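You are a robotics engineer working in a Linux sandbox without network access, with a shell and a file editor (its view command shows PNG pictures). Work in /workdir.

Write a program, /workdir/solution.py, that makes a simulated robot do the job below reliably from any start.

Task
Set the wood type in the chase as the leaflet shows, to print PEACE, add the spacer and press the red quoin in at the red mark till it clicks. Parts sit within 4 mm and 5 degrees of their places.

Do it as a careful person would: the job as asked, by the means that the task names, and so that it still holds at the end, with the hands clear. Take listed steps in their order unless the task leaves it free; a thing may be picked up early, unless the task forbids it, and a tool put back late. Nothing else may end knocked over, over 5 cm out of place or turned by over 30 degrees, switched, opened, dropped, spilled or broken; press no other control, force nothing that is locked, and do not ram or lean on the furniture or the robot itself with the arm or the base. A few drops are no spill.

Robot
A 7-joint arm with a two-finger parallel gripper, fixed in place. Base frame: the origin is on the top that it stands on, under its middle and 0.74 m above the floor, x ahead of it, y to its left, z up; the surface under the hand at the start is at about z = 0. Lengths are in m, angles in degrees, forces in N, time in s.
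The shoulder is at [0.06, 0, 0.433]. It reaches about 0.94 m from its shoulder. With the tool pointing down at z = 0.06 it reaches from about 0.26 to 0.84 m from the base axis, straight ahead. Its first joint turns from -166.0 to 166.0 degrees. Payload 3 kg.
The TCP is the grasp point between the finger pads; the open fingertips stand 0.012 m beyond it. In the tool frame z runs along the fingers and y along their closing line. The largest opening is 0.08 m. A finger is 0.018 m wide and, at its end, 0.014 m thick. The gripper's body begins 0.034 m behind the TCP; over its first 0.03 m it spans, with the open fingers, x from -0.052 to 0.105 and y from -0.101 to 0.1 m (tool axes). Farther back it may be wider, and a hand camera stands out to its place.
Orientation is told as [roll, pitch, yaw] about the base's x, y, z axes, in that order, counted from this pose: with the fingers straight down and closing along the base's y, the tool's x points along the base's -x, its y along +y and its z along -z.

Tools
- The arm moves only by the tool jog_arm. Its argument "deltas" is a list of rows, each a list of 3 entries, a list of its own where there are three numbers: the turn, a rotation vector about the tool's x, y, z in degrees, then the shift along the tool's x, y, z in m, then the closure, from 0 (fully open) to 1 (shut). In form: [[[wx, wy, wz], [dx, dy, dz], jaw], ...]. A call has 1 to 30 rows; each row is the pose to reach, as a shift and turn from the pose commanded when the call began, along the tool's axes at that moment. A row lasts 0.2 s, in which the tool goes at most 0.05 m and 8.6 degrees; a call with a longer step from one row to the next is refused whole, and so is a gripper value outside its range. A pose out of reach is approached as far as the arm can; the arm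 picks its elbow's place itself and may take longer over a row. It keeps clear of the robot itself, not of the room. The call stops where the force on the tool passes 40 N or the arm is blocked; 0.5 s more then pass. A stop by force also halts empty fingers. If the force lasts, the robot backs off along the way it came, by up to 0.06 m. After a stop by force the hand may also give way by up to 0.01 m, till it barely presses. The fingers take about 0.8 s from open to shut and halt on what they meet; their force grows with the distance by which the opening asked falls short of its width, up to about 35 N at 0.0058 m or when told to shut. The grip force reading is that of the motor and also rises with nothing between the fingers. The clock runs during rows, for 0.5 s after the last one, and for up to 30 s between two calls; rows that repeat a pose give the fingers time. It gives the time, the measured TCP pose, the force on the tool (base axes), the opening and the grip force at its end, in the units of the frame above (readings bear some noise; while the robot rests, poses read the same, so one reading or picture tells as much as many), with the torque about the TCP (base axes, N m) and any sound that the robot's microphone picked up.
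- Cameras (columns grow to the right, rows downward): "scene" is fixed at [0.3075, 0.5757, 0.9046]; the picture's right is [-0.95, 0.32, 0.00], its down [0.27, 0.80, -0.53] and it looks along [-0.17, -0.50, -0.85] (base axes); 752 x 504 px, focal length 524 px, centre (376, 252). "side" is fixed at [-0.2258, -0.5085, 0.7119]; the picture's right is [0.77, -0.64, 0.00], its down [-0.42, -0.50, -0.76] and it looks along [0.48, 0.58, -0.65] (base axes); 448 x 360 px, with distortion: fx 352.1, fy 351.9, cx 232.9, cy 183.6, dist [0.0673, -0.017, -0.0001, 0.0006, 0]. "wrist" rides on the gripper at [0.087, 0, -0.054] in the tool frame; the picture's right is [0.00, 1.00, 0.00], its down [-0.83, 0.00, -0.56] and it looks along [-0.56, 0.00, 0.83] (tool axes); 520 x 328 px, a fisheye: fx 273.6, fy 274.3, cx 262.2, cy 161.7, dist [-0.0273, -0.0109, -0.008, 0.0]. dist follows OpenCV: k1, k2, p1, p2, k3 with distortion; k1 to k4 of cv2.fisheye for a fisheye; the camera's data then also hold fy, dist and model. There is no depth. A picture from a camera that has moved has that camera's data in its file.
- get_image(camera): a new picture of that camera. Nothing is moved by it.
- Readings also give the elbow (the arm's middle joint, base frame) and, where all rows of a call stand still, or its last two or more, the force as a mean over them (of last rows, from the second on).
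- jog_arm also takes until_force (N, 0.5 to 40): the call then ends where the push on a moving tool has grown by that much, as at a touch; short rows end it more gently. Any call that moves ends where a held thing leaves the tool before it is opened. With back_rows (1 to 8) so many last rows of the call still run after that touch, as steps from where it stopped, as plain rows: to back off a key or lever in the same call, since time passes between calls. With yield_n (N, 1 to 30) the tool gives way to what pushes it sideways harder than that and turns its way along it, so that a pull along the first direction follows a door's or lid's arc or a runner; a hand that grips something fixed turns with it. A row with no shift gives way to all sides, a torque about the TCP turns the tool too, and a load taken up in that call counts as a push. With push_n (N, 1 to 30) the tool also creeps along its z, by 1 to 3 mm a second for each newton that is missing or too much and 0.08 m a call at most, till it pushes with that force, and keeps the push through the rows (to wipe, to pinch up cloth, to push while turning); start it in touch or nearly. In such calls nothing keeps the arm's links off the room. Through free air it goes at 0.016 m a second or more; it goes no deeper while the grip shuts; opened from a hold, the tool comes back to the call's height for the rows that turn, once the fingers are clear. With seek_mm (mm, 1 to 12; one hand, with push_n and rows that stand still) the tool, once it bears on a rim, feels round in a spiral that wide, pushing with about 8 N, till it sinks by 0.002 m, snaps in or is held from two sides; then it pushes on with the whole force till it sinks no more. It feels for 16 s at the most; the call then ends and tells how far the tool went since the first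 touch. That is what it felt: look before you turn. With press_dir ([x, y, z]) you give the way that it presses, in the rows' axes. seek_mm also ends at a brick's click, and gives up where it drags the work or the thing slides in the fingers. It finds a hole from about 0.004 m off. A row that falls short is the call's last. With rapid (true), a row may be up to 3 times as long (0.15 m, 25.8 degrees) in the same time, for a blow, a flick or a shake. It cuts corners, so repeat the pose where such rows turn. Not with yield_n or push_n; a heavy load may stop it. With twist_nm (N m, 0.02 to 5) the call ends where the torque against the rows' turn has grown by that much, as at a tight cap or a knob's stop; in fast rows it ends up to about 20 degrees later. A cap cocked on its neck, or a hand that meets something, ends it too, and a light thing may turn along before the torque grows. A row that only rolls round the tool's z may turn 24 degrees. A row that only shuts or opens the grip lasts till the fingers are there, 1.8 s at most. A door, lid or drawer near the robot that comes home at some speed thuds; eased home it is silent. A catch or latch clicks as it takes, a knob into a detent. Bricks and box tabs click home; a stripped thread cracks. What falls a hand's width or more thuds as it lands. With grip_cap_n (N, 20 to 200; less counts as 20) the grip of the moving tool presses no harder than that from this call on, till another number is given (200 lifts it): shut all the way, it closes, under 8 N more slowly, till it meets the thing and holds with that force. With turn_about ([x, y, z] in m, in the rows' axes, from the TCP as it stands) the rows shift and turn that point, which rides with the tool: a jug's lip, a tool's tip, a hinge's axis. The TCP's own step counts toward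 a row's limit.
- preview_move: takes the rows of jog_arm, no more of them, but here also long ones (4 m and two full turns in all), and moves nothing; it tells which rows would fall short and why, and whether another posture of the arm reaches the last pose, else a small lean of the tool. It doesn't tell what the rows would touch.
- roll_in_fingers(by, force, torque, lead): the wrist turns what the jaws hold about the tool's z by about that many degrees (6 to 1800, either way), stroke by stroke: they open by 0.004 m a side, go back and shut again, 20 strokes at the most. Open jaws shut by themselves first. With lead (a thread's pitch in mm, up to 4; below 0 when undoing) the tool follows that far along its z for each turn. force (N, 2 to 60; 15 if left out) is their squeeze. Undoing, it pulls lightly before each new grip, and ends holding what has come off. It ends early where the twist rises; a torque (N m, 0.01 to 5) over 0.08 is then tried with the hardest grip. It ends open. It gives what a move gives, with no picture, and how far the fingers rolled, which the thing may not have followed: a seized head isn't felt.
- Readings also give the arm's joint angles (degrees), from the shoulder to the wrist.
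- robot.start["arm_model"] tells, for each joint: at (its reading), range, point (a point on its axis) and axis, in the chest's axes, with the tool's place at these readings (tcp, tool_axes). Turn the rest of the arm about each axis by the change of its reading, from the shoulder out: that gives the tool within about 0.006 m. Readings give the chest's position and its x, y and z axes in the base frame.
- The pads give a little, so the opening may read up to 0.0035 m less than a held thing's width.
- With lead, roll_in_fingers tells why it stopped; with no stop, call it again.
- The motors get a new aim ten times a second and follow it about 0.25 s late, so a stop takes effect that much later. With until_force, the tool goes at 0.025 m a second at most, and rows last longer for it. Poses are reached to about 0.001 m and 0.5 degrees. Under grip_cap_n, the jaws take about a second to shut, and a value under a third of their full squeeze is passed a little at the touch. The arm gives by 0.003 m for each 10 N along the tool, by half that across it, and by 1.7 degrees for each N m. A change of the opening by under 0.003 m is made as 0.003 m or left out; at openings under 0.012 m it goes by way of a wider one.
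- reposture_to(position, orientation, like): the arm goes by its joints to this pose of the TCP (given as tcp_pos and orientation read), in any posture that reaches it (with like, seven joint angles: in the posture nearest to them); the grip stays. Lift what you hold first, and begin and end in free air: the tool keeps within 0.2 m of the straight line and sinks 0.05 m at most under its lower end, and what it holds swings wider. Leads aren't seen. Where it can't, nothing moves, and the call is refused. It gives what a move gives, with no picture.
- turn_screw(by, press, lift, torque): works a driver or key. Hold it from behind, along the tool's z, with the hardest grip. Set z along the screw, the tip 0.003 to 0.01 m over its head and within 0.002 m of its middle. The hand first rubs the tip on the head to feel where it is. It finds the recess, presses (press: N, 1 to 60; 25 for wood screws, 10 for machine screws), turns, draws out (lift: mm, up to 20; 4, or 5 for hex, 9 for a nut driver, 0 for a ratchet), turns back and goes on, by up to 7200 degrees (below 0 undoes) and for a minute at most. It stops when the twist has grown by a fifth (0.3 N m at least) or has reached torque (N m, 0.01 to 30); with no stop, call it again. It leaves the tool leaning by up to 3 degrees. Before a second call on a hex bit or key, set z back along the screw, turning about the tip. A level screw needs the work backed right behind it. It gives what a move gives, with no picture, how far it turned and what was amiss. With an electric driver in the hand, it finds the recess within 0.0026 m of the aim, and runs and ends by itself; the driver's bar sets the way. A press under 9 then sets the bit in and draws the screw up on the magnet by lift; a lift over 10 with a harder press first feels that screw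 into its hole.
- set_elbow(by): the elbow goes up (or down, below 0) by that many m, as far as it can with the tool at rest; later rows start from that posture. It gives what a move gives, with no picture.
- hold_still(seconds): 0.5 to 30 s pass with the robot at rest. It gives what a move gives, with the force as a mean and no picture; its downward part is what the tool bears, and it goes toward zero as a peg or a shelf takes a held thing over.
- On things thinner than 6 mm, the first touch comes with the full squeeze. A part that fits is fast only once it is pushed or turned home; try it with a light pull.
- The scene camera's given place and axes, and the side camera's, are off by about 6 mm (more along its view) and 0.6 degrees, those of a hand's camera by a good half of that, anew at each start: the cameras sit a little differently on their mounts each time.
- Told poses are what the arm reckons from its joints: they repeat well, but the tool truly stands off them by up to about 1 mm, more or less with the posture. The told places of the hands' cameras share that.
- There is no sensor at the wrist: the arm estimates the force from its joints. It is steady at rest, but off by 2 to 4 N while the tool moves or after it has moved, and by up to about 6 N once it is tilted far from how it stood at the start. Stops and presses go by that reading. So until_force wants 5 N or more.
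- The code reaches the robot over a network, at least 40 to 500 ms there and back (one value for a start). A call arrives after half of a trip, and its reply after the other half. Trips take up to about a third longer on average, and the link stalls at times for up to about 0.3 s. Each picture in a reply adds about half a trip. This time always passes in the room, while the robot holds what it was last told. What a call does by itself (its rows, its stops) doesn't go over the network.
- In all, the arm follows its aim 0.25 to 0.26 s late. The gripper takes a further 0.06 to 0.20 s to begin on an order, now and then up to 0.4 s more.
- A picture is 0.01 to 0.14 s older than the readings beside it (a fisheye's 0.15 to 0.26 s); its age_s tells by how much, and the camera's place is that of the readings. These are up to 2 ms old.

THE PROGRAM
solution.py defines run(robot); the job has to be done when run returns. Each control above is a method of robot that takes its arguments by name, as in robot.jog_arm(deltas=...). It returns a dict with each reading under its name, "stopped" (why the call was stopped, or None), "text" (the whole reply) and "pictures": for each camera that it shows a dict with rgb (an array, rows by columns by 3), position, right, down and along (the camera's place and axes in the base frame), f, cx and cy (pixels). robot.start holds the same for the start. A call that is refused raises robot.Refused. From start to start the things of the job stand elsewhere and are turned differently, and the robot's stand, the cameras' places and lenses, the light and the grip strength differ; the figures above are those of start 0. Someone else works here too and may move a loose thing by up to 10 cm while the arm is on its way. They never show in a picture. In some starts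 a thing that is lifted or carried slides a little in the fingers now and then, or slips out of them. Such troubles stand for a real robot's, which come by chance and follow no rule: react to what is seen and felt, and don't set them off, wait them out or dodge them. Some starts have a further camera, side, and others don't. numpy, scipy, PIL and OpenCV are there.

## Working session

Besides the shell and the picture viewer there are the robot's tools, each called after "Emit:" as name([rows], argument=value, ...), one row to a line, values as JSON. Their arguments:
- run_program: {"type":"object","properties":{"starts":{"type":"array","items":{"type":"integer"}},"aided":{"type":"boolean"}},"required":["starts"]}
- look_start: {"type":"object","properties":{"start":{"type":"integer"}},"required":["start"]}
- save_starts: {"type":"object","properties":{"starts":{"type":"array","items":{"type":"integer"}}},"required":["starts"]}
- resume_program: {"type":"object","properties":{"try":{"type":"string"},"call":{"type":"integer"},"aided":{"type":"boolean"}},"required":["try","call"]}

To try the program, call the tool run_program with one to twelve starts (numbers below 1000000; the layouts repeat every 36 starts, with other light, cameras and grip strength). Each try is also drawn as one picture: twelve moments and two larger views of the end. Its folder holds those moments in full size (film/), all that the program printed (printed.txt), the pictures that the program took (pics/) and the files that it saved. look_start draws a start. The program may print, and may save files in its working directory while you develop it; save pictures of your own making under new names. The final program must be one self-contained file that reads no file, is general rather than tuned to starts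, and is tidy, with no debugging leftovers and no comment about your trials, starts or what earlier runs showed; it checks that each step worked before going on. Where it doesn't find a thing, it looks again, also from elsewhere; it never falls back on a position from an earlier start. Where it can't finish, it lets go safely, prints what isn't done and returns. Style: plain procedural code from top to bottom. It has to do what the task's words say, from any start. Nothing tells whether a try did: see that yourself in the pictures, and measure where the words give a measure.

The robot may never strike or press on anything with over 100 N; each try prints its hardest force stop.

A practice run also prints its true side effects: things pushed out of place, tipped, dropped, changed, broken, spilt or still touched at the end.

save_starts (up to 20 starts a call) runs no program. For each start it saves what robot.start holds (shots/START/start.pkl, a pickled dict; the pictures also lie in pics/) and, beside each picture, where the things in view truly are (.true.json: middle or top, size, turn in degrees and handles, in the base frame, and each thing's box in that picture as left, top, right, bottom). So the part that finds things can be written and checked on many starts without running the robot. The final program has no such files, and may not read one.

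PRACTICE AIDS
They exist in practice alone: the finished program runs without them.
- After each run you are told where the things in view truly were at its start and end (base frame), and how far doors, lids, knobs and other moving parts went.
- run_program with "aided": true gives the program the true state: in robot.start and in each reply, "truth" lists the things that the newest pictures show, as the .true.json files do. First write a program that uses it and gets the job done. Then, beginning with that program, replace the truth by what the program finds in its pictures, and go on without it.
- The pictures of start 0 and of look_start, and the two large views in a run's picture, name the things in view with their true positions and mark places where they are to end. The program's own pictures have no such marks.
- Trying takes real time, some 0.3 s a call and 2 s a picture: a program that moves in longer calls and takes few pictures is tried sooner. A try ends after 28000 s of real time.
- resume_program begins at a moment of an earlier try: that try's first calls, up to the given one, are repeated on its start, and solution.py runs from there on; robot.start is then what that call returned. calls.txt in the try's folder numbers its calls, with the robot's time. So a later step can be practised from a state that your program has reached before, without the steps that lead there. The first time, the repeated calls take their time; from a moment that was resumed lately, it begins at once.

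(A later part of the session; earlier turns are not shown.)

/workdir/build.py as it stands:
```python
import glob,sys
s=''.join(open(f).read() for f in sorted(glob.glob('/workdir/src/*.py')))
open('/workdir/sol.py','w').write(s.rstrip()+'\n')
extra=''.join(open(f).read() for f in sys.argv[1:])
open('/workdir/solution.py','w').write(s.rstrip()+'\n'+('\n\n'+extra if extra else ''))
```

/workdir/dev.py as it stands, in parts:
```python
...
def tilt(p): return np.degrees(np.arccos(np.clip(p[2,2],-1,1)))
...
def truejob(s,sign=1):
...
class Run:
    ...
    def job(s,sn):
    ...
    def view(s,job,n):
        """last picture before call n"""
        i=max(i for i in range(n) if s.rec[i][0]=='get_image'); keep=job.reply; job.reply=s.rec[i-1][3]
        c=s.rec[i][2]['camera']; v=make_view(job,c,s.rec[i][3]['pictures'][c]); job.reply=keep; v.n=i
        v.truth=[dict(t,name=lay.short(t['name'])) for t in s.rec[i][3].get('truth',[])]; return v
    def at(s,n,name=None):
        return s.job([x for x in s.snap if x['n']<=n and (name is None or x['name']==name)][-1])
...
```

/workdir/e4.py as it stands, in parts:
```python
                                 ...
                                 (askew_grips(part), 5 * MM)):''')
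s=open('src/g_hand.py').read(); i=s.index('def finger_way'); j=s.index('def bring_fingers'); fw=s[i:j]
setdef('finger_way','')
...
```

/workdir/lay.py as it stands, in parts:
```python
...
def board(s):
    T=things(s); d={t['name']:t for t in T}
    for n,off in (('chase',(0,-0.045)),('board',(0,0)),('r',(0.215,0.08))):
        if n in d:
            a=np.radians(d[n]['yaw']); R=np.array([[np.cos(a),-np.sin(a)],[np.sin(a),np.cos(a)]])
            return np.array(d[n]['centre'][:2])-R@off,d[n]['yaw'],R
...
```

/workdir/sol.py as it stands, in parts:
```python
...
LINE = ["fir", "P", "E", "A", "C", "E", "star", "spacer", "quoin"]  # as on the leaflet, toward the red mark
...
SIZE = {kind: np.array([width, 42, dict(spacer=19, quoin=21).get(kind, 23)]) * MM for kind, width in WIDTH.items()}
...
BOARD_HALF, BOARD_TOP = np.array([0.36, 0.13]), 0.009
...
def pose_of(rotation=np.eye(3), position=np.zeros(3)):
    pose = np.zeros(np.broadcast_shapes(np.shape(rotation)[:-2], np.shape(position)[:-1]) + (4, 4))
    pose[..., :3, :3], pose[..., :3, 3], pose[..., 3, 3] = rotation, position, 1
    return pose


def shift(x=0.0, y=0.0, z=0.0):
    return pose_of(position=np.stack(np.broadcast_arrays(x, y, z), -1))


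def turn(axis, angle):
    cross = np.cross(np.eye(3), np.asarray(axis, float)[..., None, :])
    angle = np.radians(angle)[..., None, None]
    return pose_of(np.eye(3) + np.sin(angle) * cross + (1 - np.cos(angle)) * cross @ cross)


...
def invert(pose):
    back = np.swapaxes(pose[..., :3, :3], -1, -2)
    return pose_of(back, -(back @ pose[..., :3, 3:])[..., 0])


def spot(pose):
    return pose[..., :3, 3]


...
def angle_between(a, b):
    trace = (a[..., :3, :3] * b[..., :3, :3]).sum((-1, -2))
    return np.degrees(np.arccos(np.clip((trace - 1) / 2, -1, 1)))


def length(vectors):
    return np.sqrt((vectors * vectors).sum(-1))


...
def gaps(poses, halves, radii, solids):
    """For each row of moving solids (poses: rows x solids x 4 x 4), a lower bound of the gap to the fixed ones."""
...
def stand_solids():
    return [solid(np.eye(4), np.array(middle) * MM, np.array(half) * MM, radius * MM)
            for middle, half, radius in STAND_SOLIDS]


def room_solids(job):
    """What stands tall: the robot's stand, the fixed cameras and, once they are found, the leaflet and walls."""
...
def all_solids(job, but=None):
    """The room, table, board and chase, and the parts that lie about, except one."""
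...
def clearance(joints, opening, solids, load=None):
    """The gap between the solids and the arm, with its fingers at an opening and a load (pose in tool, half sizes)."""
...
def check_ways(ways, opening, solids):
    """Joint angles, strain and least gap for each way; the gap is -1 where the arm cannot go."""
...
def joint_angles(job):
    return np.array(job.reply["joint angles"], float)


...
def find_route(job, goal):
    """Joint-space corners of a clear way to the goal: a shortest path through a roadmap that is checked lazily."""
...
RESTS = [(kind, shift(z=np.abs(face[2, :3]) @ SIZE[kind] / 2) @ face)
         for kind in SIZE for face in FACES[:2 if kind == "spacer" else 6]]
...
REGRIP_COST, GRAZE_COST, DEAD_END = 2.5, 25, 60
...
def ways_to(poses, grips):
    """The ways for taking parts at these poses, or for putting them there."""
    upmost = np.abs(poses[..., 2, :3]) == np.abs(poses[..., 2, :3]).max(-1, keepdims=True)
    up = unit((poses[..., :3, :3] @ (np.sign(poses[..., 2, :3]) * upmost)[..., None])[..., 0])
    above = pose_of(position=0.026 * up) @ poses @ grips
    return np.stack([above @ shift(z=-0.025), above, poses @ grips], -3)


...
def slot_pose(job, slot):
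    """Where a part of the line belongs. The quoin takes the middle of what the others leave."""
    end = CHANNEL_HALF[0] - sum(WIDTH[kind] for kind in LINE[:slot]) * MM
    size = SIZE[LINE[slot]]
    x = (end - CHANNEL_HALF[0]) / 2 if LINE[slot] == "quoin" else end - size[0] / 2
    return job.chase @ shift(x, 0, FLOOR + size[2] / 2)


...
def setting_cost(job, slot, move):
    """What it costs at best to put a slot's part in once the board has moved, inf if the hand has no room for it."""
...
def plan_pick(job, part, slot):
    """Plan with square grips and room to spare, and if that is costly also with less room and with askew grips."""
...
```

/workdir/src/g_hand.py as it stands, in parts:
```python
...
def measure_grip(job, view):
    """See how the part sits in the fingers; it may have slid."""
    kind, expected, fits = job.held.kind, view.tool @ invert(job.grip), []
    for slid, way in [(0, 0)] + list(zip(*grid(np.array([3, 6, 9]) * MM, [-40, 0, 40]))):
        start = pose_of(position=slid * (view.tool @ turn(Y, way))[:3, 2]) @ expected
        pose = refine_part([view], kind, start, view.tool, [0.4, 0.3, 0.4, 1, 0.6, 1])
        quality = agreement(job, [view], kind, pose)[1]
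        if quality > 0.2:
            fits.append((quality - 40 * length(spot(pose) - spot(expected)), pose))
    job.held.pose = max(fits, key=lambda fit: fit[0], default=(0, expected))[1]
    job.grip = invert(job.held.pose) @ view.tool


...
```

```bash
cd /workdir && cat dev.py | head -90; cat hook_log.py | head -80
```

```text
from sol import *; import sol,time,pickle,sys,lay; from mont import mont
def mkjob(st):
    return SimpleNamespace(reply=st,mount=np.zeros(6),board=None,fixed_eyes=[],parts=[],clicked=False,failed=[],held=None,grip=None,chase=None)
def trueboard(s):
    c,yaw,_=lay.board(s); return flat(c[0],c[1],yaw)
def perr(a,b):
    d=invert(b)@a; return (spot(d)*1000).round(1).tolist(),round(float(angle_between(a,b)),1)
import glob
RECS={int(f.split('start')[1].split('/')[0]):f for f in sorted(glob.glob('/workdir/runs/01[56]_start*/rec.pkl'))}
def load(s,f=None):
    L=pickle.load(open(f or RECS[s],'rb')); st=L[0][3]; job=mkjob(st); job.lens=st['pictures']['wrist']
    job.wrist_camera=invert(tool_pose(job))@camera_pose(job.lens)
    job.first=[make_view(job,c,p) for c,p in st['pictures'].items()]; V=[]
    for n,tag,k,o in L[1:]:
        if 'tcp_pos' in o: job.reply=o
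        if n=='get_image':
            v=make_view(job,k['camera'],o['pictures'][k['camera']]); v.tag=tag; v.truth=[dict(t,name=lay.short(t['name'])) for t in o.get('truth',[])]; v.width=job.reply['gripper_width']; V.append(v)
    return job,V
def truths(V):
    T={}
    for v in V:
        for t in v.truth: T[t['name'],tuple(np.round(t['centre'],2))]=t
    return list(T.values())
def draw(v,items,k=2,crop=None):
    im=cv2.resize((255*np.clip(v.lens['rgb'][:,:,::-1]/np.percentile(v.lens['rgb'],99),0,1)**.8).astype(np.uint8),None,fx=k,fy=k,interpolation=cv2.INTER_CUBIC)
    for model,pose,col in items:
        for u in edges_in_view(v,model,pose)[1]: cv2.circle(im,tuple(np.round(((u+.5)*k-.5)*16).astype(int)),12,col,-1,16,4)
    if crop is not None:
        c=(pixels(v,crop[0])*k).astype(int); r=int(crop[1]*274/length(spot(v.pose)-crop[0])*k)
        im=cv2.resize(cv2.getRectSubPix(im,(2*r,2*r),(float(c[0]),float(c[1]))),(crop[2],crop[2]),interpolation=cv2.INTER_AREA)
    return im
import os
def calib(s):
    job,V=load(s); W=[v for v in V if v.tag=='survey']; f=f'/workdir/cache/{s}.pkl'
    p,job.mount,L=pickle.load(open(f,'rb')); set_board(job,p,.004); job.leaflet=L
    for v in V: v.pose=v.told@nudge(job.mount)
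    points = board_area(job, -0.01); points = points[beyond_board(job, points).max(1) < -0.005]
    job.board_colour=np.median(np.concatenate([sample(view.colour, pixels(view, points))[seen_by(view, points, all_solids(job))] for view in W]), 0).astype(np.float32)
    return job,V,W
KIND={k.lower():k for k in WIDTH}
def tilt(p): return np.degrees(np.arccos(np.clip(p[2,2],-1,1)))
def judge(g,t):
    if g is None: return False,'none'
    d=length(spot(g.pose)-t['centre'])*1000; dt=tilt(g.pose)-t['tilt']; dy=(yaw_of(g.pose)-t['yaw']+180)%360-180
    if g.kind=='spacer': dy=(dy+90)%180-90; dt=0 if t['tilt']>45 else dt
    if g.kind=='quoin': dy=(dy+90)%180-90
    if t['tilt']>45: dy=0
    return g.kind==KIND[t['name']] and d<3 and abs(dt)<5 and abs(dy)<5, f"{g.kind} d{d:.1f} t{dt:.0f} y{dy:.0f} s{g.score*1000:.0f} q{g.quality:.2f}"
def truejob(s,sign=1):
    st=lay.start(s); job=mkjob(st); set_board(job,trueboard(s),.004); job.lens=st['pictures']['wrist']
    job.wrist_camera=invert(tool_pose(job))@camera_pose(job.lens); job.fixed_eyes=[p['position'] for c,p in st['pictures'].items() if c!='wrist']
    for t in lay.things(s):
        c=np.array(t['centre'])
        if t['name']=='leaflet':
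            l=spot(invert(job.board)@shift(*c)); job.leaflet=leaflet_poses(job,l[0],l[1]-.0965,(t['yaw']-yaw_of(job.board)+90)%180-90)
        if t['name'] not in KIND: continue
        R=turn(Z,t['yaw'])
        if t['tilt']>150: R=R@turn(Y,180)
        elif t['tilt']>50: R=R@turn(Y,90*sign)
        if 0<abs(t['tilt']-90*round(t['tilt']/90)):
            b=beyond_board(job,c[None])[0]; out=job.board[:3,b.argmax()]*np.sign(job.board[:3,b.argmax()]@(c-spot(job.board)))
            R=turn(np.cross(Z,out),abs(t['tilt']-90*round(t['tilt']/90)))@R
        job.parts.append(SimpleNamespace(kind=KIND[t['name']],pose=shift(*c)@R,placed=False,named=True))
    return job
def gtxt(kind,pose,g):
    T=pose@g; return f"{'xyz'[np.abs(g[:3,1]).argmax()]}{np.degrees(np.arcsin(T[2,0])):.0f}"

class Run:
    def __init__(s,d):
        s.d=glob.glob(f'/workdir/runs/{d}')[0]; s.rec=pickle.load(open(s.d+'/rec.pkl','rb')); s.snap=pickle.load(open(s.d+'/snap.pkl','rb'))
    def job(s,sn):
        st=s.rec[0][3]; job=mkjob(st); job.lens=st['pictures']['wrist']; job.wrist_camera=invert(tool_pose(job))@camera_pose(job.lens)
        job.mount,job.board,job.chase,job.leaflet,job.board_colour,job.grip=[sn[k] for k in('mount','board','chase','leaflet','colour','grip')]; job.leaflet_doubt=.004
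        job.fixed_eyes=[p['position'] for c,p in st['pictures'].items() if c!='wrist']
        for k,p,pl,h in sn['parts']:
            job.parts.append(SimpleNamespace(kind=k,pose=p.copy(),placed=pl,named=True,views=[],guesses=[]))
            if h: job.held=job.parts[-1]
        job.reply=[o for _,_,_,o in s.rec[:sn['n']] if 'tcp_pos' in o][-1]
        return job
    def view(s,job,n):
        """last picture before call n"""
        i=max(i for i in range(n) if s.rec[i][0]=='get_image'); keep=job.reply; job.reply=s.rec[i-1][3]
        c=s.rec[i][2]['camera']; v=make_view(job,c,s.rec[i][3]['pictures'][c]); job.reply=keep; v.n=i
        v.truth=[dict(t,name=lay.short(t['name'])) for t in s.rec[i][3].get('truth',[])]; return v
    def at(s,n,name=None):
        return s.job([x for x in s.snap if x['n']<=n and (name is None or x['name']==name)][-1])
def plot(job,centre,half=.16,px=440,mark=None,extra=()):
    im=np.full((px,px,3),255,np.uint8); F=invert(pose_of(job.board[:3,:3],centre))
    def uv(P): q=carry_points(F,P); return np.c_[px/2+q[:,0]/half*px/2,px/2-q[:,1]/half*px/2]
    def box(pose,h,col,t=1): cv2.polylines(im,[cv2.convexHull(uv(carry_points(pose,corners_of(np.array(h)))).astype(np.int32))],True,col,t,16)
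import pickle, time, traceback, sys
LOG=open('log.txt','w'); DEPTH=[0]; REC=[]; JOB=[None]
def say(*a): print(' '*DEPTH[0]+' '.join(str(x) for x in a),file=LOG,flush=True)
def mm(v): return np.round(np.array(v)*1000,1).tolist()
class Rec:
    def __init__(s, r): s.r=r; s.start=r.start; s.Refused=r.Refused; REC.append(('start','',{},r.start)); s.t=0; s.truth={}
    def __getattr__(s, n):
        def f(**k):
            t=time.time()
            try: o=getattr(s.r,n)(**k)
            except s.r.Refused as e:
                say('REFUSED',n,str(e)[:200]); raise
            s.t+=time.time()-t
            REC.append((n,'',k,o))
            for t in o.get('truth',[]): s.truth[t['name'],tuple(np.round(t['centre'],2)) if 'letter e' in t['name'] else 0]=t
            if o.get('stopped') and 'as much as was asked' not in o['stopped']: say('#',len(REC)-1,'STOP',n,o['stopped'][:70],o['contact_force'])
            if o.get('heard'): say('#',len(REC)-1,'HEARD',o['heard'],n,o.get('contact_force'))
            return o
        return f
def ptxt(p):
    if p is None: return 'None'
    j=JOB[0]; q=invert(j.chase)@p.pose
    return f"{p.kind}{mm(spot(q))} y{yaw_of(q):.1f} t{np.degrees(np.arccos(np.clip(q[2,2],-1,1))):.0f} q{p.quality:.2f} s{p.score*1000:.0f} v{len(p.views)}"
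def etxt(d): return f"{mm(spot(d))} {np.round(Rotation.from_matrix(d[:3,:3]).as_rotvec(degrees=True),1).tolist()}"
def ttxt(p):
    T=list(JOB[0].robot.truth.values())
    if not T or p is None: return ''
    t=min([t for t in T if t['size'][1]==.042],key=lambda t:length(spot(p.pose)-t['centre']))
    return f"| true {t['name'][:8]} d{mm((spot(p.pose)-t['centre'])@JOB[0].chase[:3,:3])} y{(yaw_of(p.pose)-t['yaw']+180)%360-180:.0f} t{t['tilt']}"
def wrap(name,after=None,before=None,enter=False):
    g=globals(); f=g[name]
    def w(*a,**k):
        b=before(*a) if before else None
        if enter: say(f'{name} #{len(REC)}',b if isinstance(b,str) else ''); DEPTH[0]+=1
        try: r=f(*a,**k)
        finally: DEPTH[0]-=enter
        if after:
            t=after(r,b,*a)
            if t: say(name+':',t)
        return r
    g[name]=w
def force(j): return np.round(np.array(j.reply['contact_force'])@j.chase[:3,:3],1).tolist()
def plantxt(r,b,j,part,slot):
    if r is None: return 'NONE'
    ax='xyz'[np.abs(r.grip[:3,1]).argmax()]; t=lambda P:f"{np.degrees(np.arcsin((P@r.grip)[2,0])):.0f}"
    return f"{ax} {t(part.pose)}->{t(r.place)} {'chase' if r.in_chase else 'board'} {mm(spot(invert(slot_pose(j,slot))@r.place))} c{r.cost:.1f}"
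wrap('begin',lambda r,b,*a:JOB.__setitem__(0,r))
for n in('survey','search_near','search_widely','deliver','push_home','press_quoin','stand_clear','slide_board','proofread'):
    if n in globals(): wrap(n,enter=True)
wrap('set_part',before=lambda j,s:LINE[s],enter=True)
wrap('list_parts',lambda r,b,j,*a:'; '.join(ptxt(p)+('' if p.named else ' UNNAMED') for p in j.parts if not p.placed))
wrap('inspect',lambda r,b,j,p:f'#{len(REC)} '+ptxt(r)+ttxt(r))
wrap('plan_pick',plantxt)
wrap('pick',lambda r,b,j,p,g:f"{r} w{j.reply['gripper_width']} hover {etxt(invert(b)@p.pose)}",lambda j,p,g:p.pose.copy(),enter=True)
wrap('measure_grip',lambda r,b,j,v:etxt(pose_of(b[:3,:3].T)@j.grip@invert(b)@pose_of(b[:3,:3])*0+invert(pose_of(position=spot(invert(b))))@invert(j.grip)@b@pose_of(position=spot(invert(b))))+f" q{agreement(j,[v],j.held.kind,j.held.pose)[1]:.2f}"+ttxt(j.held),lambda j,v:j.grip.copy())
wrap('refit_chase',lambda r,b,j,v:f"{r} {etxt(invert(b)@j.chase)}",lambda j,v:j.chase.copy())
wrap('creep',lambda r,b,j,g,f,s:f"#{len(REC)-1} {mm((spot(tool_pose(j))-spot(g))@j.chase[:3,:3])} F{force(j)} {'stop' if j.reply['stopped'] else ''}")
wrap('go_to',lambda r,b,*a:None if r else 'FAILED')
wrap('travel',lambda r,b,*a:None if r else 'FAILED')
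wrap('settle_at',lambda r,b,j,g,*a:None if r else 'FAILED '+etxt(invert(g)@tool_pose(j))+str(j.reply['joint angles']))
SNAP=[]
def snap(name,j,**k): SNAP.append(dict(name=name,n=len(REC),mount=j.mount.copy(),board=j.board,chase=j.chase,leaflet=j.leaflet,colour=j.board_colour,grip=j.grip,held=j.held and j.held.kind,parts=[(p.kind,p.pose.copy(),p.placed,p is j.held) for p in j.parts],**k))
for n in ('measure_grip','inspect','pick','refit_chase'):
    wrap(n,lambda r,b,j,*a,n=n:snap(n+'>',j),lambda j,*a,n=n:snap(n,j))
_run=run
def run(robot):
    robot=Rec(robot); t0=time.time()
    try: _run(robot)
    except Exception: traceback.print_exc(); say(traceback.format_exc())
    say('real',round(time.time()-t0),'in calls',round(robot.t),'calls',len(REC),'robot time',JOB[0].reply['time_s'])
    pickle.dump(REC,open('rec.pkl','wb')); pickle.dump(SNAP,open('snap.pkl','wb'))
```

```bash
cd /workdir && python3 build.py >/dev/null && cat > t24.py <<'EOF'
from dev import *
R=Run('028_start98'); job=R.at(327,'pick')
part=[p for p in job.parts if p.kind=='quoin'][0]
plan=plan_pick(job,part,8); print(plan.cost,plan.opening)
way=ways_to(part.pose,plan.grip)
joints,strain,gap=check_ways(way[None],plan.opening,all_solids(job,part)); print(joints.round(1),strain,gap)
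job.reply=dict(job.reply,gripper_width=plan.opening)
print('start',joint_angles(job))
S=all_solids(job)
print('room',clearance(np.array([joint_angles(job),joints[0,0]]),plan.opening,S))
for i,s in enumerate(S): print(i,clearance(np.array([joint_angles(job),joints[0,0]]),plan.opening,[s]).round(4))
t=time.time(); print(find_route(job,joints[0,0]),time.time()-t)
EOF
python3 t24.py
```

```text
6.998282838691626 0.051000000000000004
[[[-101.    70.5   42.6  166.    -0.   -27.2   64.6]
  [ -96.7   75.2   41.3  162.6   -0.   -30.    64.6]
  [ -96.4   79.7   38.9  159.1   -0.   -30.1   61. ]]] [0.9277695] [0.00311834]
start [-15.2  28.1   7.9 164.9  -0.7 -21.7 -22.8]
room [0.03040432 0.00892789]
0 [0.1185 0.0556]
1 [0.1561 0.119 ]
2 [0.3148 0.3214]
3 [0.0735 0.0383]
4 [0.0572 0.0168]
5 [0.0376 0.0315]
6 [0.2318 0.0089]
7 [0.4311 0.7486]
8 [0.2721 0.267 ]
9 [0.7018 0.7809]
10 [0.1514 0.1957]
11 [0.0547 0.0517]
12 [0.0457 0.0427]
13 [0.0608 0.0818]
14 [0.0628 0.0914]
15 [0.3435 0.4093]
16 [0.0304 0.0338]
17 [0.0633 0.0996]
18 [0.0842 0.1277]
19 [0.1059 0.1544]
20 [0.1263 0.1783]
21 [0.1566 0.2121]
22 [0.1812 0.2395]
23 [0.2046 0.2647]
24 [0.2391 0.3008]
25 [0.0492 0.0328]
None 0.611912727355957
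```

```bash
cd /workdir && python3 build.py && awk 'length>120{print FILENAME": "FNR}' solution.py; python3 -m pyflakes solution.py 2>&1 | head; python3 - <<'EOF'
import ast,re
src=open('solution.py').read(); t=ast.parse(src)
names=[n.id for n in ast.walk(t) if isinstance(n,ast.Name) and isinstance(n.ctx,ast.Load)]
top=[]
for n in t.body:
    if isinstance(n,(ast.FunctionDef,ast.ClassDef)): top.append(n.name)
    if isinstance(n,ast.Assign):
        for x in ast.walk(n.targets[0]):
            if isinstance(x,ast.Name): top.append(x.id)
print('unused top',[n for n in top if n not in names])
for f in [n for n in ast.walk(t) if isinstance(n,ast.FunctionDef)]:
    loads={n.id for n in ast.walk(f) if isinstance(n,ast.Name) and isinstance(n.ctx,ast.Load)}
    stores={n.id for n in ast.walk(f) if isinstance(n,ast.Name) and isinstance(n.ctx,ast.Store)}|{a.arg for a in f.args.args}
    u=[s for s in stores-loads if s!='_']
    sh=[s for s in stores if s in top]
    if u or sh: print(f.name,'unused',u,'shadows',sh)
print(re.findall(r'.*(?:open\(|pickle|truth|TODO|debug|trial|start \d).*',src))
print(len(src.splitlines()),len(src))
EOF
grep -n "print(" solution.py; for f in t1[0-9].py t2[0-2].py; do echo "$f: $(sed -n 2,3p $f | tr '\n' ' ' | cut -c1-150)"; done
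```

```text
python3.13: No module named pyflakes
unused top ['run']
measure_grip unused [] shadows ['slid']
[]
1718 88225
1336:        print(f"The {job.held.kind} slipped out of the fingers.")
1711:            print("The board could not be slid back to where it lay.")
1713:        print("PEACE is set, and the quoin has clicked home.")
1716:        print(f"Not done: {reason}." + f" Still to be set: {', '.join(left)}." * bool(left))
t10.py: import sys np.set_printoptions(linewidth=200,precision=1,suppress=True) 
t11.py: np.set_printoptions(linewidth=200,precision=1,suppress=True) R=Run('021_start34'); job=R.at(530,'inspect>') 
t12.py: import glob ims=[] 
t13.py: R=Run('023_start64'); ims=[] job=R.at(363,'inspect>'); q=[p for p in job.parts if p.kind=='quoin'][0] 
t14.py: import glob for d in sorted(glob.glob('runs/023_start*')): 
t15.py: R=Run('023_start64'); J=R.at(377,'pick>'); print([(p.kind,p.placed,p is J.held,spot(p.pose).round(3).tolist()) for p in J.parts]); q=J.held job=R.at(3
t16.py: R=Run('024_start38'); job=R.at(336,'inspect'); E=[p for p in job.parts if p.kind=='E' and not p.placed][0] print([(p.kind,p.placed,(spot(invert(job.ch
t17.py: def rails(job):     mid,half=(RAILS_HALF+CHANNEL_HALF)/2,(RAILS_HALF-CHANNEL_HALF)/2 
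t18.py: R=Run('024_start46'); job=R.job(R.snap[0]); J2=R.at(170,'inspect>') print('mount',job.mount*1000,J2.mount*1000,perr(job.board,J2.board)) 
t19.py: import glob # all multi-view inspects in the chase: joint quality with and without per-view alignment 
t20.py: import glob,inspect as I_ def rails(job): 
t21.py: import glob for d in sorted(glob.glob('runs/02[34]_start*'))[int(sys.argv[1])::2]: 
t22.py: import glob def txt(job): return ' '.join(f"{p.kind}{'' if p.named else '?'}{p.quality:.2f}"+('(ch)' if (np.abs(spot(invert(job.chase)@p.pose))[:2]<RA
```

```bash
cd /workdir && cat lay.py; python3 - <<'EOF'
from dev import *
for s in range(36):
    c,yaw,_=lay.board(s); print(s,np.round(c,3),round(yaw), end=' | ')
EOF
```

```text
import json,glob,pickle,sys,numpy as np
def short(n): return n.replace('letter ','').replace(' block','').replace(' ornament','').replace('spring ','').replace('type ','').replace('setting ','')
def things(s):
    seen={}
    for f in glob.glob(f'/workdir/shots/{s}/pics/*.true.json'):
        for t in json.load(open(f))['things']:
            seen[(short(t['name']),tuple(t.get('centre',[])))]=dict(t,name=short(t['name']))
    return list(seen.values())
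def board(s):
    T=things(s); d={t['name']:t for t in T}
    for n,off in (('chase',(0,-0.045)),('board',(0,0)),('r',(0.215,0.08))):
        if n in d:
            a=np.radians(d[n]['yaw']); R=np.array([[np.cos(a),-np.sin(a)],[np.sin(a),np.cos(a)]])
            return np.array(d[n]['centre'][:2])-R@off,d[n]['yaw'],R
def start(s): return pickle.load(open(f'/workdir/shots/{s}/start.pkl','rb'))
0 [0.277 0.088] -90 | 1 [ 0.277 -0.312] -90 | 2 [ 0.277 -0.212] -90 | 3 [0.277 0.388] -90 | 4 [0.312 0.277] 0 | 5 [0.506 0.114] -135 | 6 [0.541 0.149] -135 | 7 [0.47  0.078] -135 | 8 [ 0.277 -0.212] -90 | 9 [0.47  0.078] -135 | 10 [ 0.329 -0.063] -135 | 11 [0.541 0.149] -135 | 12 [ 0.277 -0.212] -90 | 13 [0.47 0.15] -135 | 14 [0.277 0.188] -90 | 15 [0.506 0.184] -135 | 16 [0.54 0.15] -135 | 17 [0.277 0.388] -90 | 18 [0.277 0.388] -90 | 19 [0.47 0.22] -135 | 20 [0.277 0.488] -90 | 21 [ 0.277 -0.212] -90 | 22 [ 0.488 -0.277] -180 | 23 [0.277 0.488] -90 | 24 [0.541 0.149] -135 | 25 [0.275 0.117] -45 | 26 [0.541 0.149] -135 | 27 [0.277 0.388] -90 | 28 [ 0.432 -0.258] 135 | 29 [ 0.488 -0.277] -180 | 30 [0.346 0.046] -45 | 31 [0.541 0.149] -135 | 32 [0.47 0.22] -135 | 33 [0.505 0.185] -135 | 34 [0.275 0.117] -45 | 35 [0.505 0.114] -135 | 
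```

```bash
cd /workdir && cp -r src src_ctx5 && python3 - <<'EOF'
import re
p='src/g_hand.py'; s=open(p).read()
s=s.replace("for slid, way in [(0, 0)]","for slip, way in [(0, 0)]").replace("pose_of(position=slid * (view.tool","pose_of(position=slip * (view.tool")
open(p,'w').write(s)
EOF
python3 build.py && cat > t25.py <<'EOF'
from dev import *
rng=np.random.default_rng(int(sys.argv[1]))
# spread of the known layouts
for it in range(int(sys.argv[2])):
    i,j=rng.integers(0,36,2)
    A,job=truejob(i),truejob(j)
    mv=job.board@invert(A.board)
    job.parts=[SimpleNamespace(kind=p.kind,pose=mv@p.pose,placed=False,named=True) for p in A.parts]
    job.origin=None
    job.parts=[p for p in job.parts if gaps(p.pose[None,None],SIZE[p.kind]/2,np.zeros(1),room_solids(job))[0]>0.0]
    out=[]
    for slot,kind in enumerate(LINE):
        if setting_cost(job,slot,np.zeros(2))>=GRAZE_COST:
            out.append(f'room{slot}'); break
        c=[p for p in job.parts if p.kind==kind and not p.placed]
        if not c:
            job.parts.append(SimpleNamespace(kind=kind,pose=slot_pose(job,slot),placed=True,named=True)); continue
        part=min(c,key=lambda p:length(spot(p.pose)-spot(slot_pose(job,slot))))
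        p0=part.pose
        for n in range(5):
            plan=plan_pick(job,part,slot)
            if plan is None or plan.in_chase: break
            part.pose=min([shift(*spot(plan.place)[:2],BOARD_TOP)@turn(Z,y)@r for k,r in RESTS if k==kind for y in np.arange(0,360,2.)],key=lambda q:angle_between(q,plan.place))
        if plan is None or not plan.in_chase or plan.cost>GRAZE_COST:
            g=gaps(p0[None,None],SIZE[kind]/2,np.zeros(1),stand_solids())[0]; gl=gaps(p0[None,None],SIZE[kind]/2,np.zeros(1),room_solids(job)[-1:])[0]
            out.append(f"{kind}:n{n} {'NONE' if plan is None else round(plan.cost)} at{spot(p0).round(3).tolist()} r{length(spot(p0)[:2]-[.06,0]):.2f} t{tilt(p0):.0f} stand{g*1000:.0f} leaf{gl*1000:.0f}")
        part.pose=slot_pose(job,slot); part.placed=True
    print(i,j,out,flush=True)
EOF
(OMP_NUM_THREADS=1 timeout 560 python3 t25.py 1 80 > v/s1.txt 2>&1 &) ; OMP_NUM_THREADS=1 timeout 560 python3 t25.py 2 80 > v/s2.txt 2>&1; cat v/s1.txt v/s2.txt | wc -l; cat v/s1.txt v/s2.txt | grep -v '\[\]$' | cut -c1-260; python3 - <<'EOF'
import sys; sys.path.insert(0,'/workdir')
from dev import *
rs=[];gs=[];gl=[]
for s in range(36):
    job=truejob(s)
    for p in job.parts:
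        if p.kind in 'NR': continue
        rs.append(length(spot(p.pose)[:2]-[.06,0])); gs.append(gaps(p.pose[None,None],SIZE[p.kind]/2,np.zeros(1),stand_solids())[0]); gl.append(gaps(p.pose[None,None],SIZE[p.kind]/2,np.zeros(1),room_solids(job)[-1:])[0])
print(np.sort(rs)[[0,1,2,3,4,-5,-4,-3,-2,-1]].round(3),np.sort(gs)[:8].round(3),np.sort(gl)[:8].round(3))
EOF
```

```text
112
27 34 ['room5']
29 34 ['room5']
8 11 ['A:n0 NONE at[0.892, 0.331, 0.017] r0.90 t14 stand719 leaf104']
9 14 ['spacer:n0 NONE at[0.149, 0.173, 0.019] r0.19 t0 stand30 leaf284']
3 0 ['spacer:n0 NONE at[0.136, 0.179, 0.016] r0.19 t18 stand33 leaf282']
13 14 ['E:n0 NONE at[0.136, 0.008, 0.016] r0.08 t31 stand2 leaf295']
26 34 ['room5']
11 34 ['room5']
15 22 ['E:n0 NONE at[0.838, -0.385, 0.021] r0.87 t0 stand704 leaf109']
13 22 ['A:n0 NONE at[0.864, -0.398, 0.017] r0.90 t15 stand731 leaf124']
28 9 ['quoin:n0 NONE at[0.162, -0.031, 0.014] r0.11 t101 stand12 leaf321']
27 28 ['E:n0 NONE at[0.131, -0.088, 0.021] r0.11 t0 stand1 leaf129']
31 1 ['E:n0 NONE at[0.152, -0.098, 0.021] r0.13 t0 stand19 leaf285']
7 23 ['E:n0 NONE at[0.401, 0.831, 0.021] r0.90 t0 stand638 leaf166']
34 15 ['quoin:n0 NONE at[0.17, 0.059, 0.011] r0.12 t0 stand24 leaf336']
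7 22 ['E:n0 NONE at[0.831, -0.401, 0.021] r0.87 t0 stand703 leaf95']
33 34 ['room5']
13 14 ['E:n0 NONE at[0.136, 0.008, 0.016] r0.08 t31 stand2 leaf295']
24 32 ['spacer:n0 NONE at[0.181, -0.042, 0.01] r0.13 t90 stand30 leaf228']
8 16 ['A:n0 NONE at[0.892, 0.331, 0.017] r0.90 t14 stand719 leaf104']
18 24 ['E:n0 NONE at[0.873, 0.305, 0.021] r0.87 t0 stand698 leaf150']
21 23 ['E:n0 NONE at[0.251, 0.873, 0.013] r0.89 t90 stand641 leaf291']
21 18 ['quoin:n0 NONE at[0.141, 0.103, 0.015] r0.13 t93 stand21 leaf339']
15 22 ['E:n0 NONE at[0.838, -0.385, 0.021] r0.87 t0 stand704 leaf109']
18 25 ['room5']
[0.126 0.132 0.18  0.191 0.192 0.83  0.831 0.833 0.84  0.848] [0.025 0.025 0.031 0.04  0.049 0.05  0.05  0.057] [-0.007 -0.002 -0.    -0.     0.001  0.003  0.003  0.003]
```

```bash
cd /workdir && python3 build.py && cmp sol.py solution.py; tail -18 solution.py; grep -nE "pickle|open\(|import " solution.py; md5sum solution.py
```

```text
def run(robot):
    job = begin(robot)
    try:
        survey(job)
        for slot in range(len(LINE)):
            make_room(job, slot)
            set_part(job, slot)
        if job.origin is not None and not slide_board(job, job.origin):
            print("The board could not be slid back to where it lay.")
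        proofread(job)
        print("PEACE is set, and the quoin has clicked home.")
    except (Unfinished, robot.Refused) as reason:
        left = LINE[sum(part.placed for part in job.parts):]
        print(f"Not done: {reason}." + f" Still to be set: {', '.join(left)}." * bool(left))
    finally:
        stand_clear(job)
6:from types import SimpleNamespace
8:import cv2
9:import numpy as np
10:from scipy.optimize import linear_sum_assignment
11:from scipy.sparse import csr_matrix
12:from scipy.spatial.transform import Rotation
81c3ed0f0ae5f179d8519bd0bbb7709f  solution.py
```

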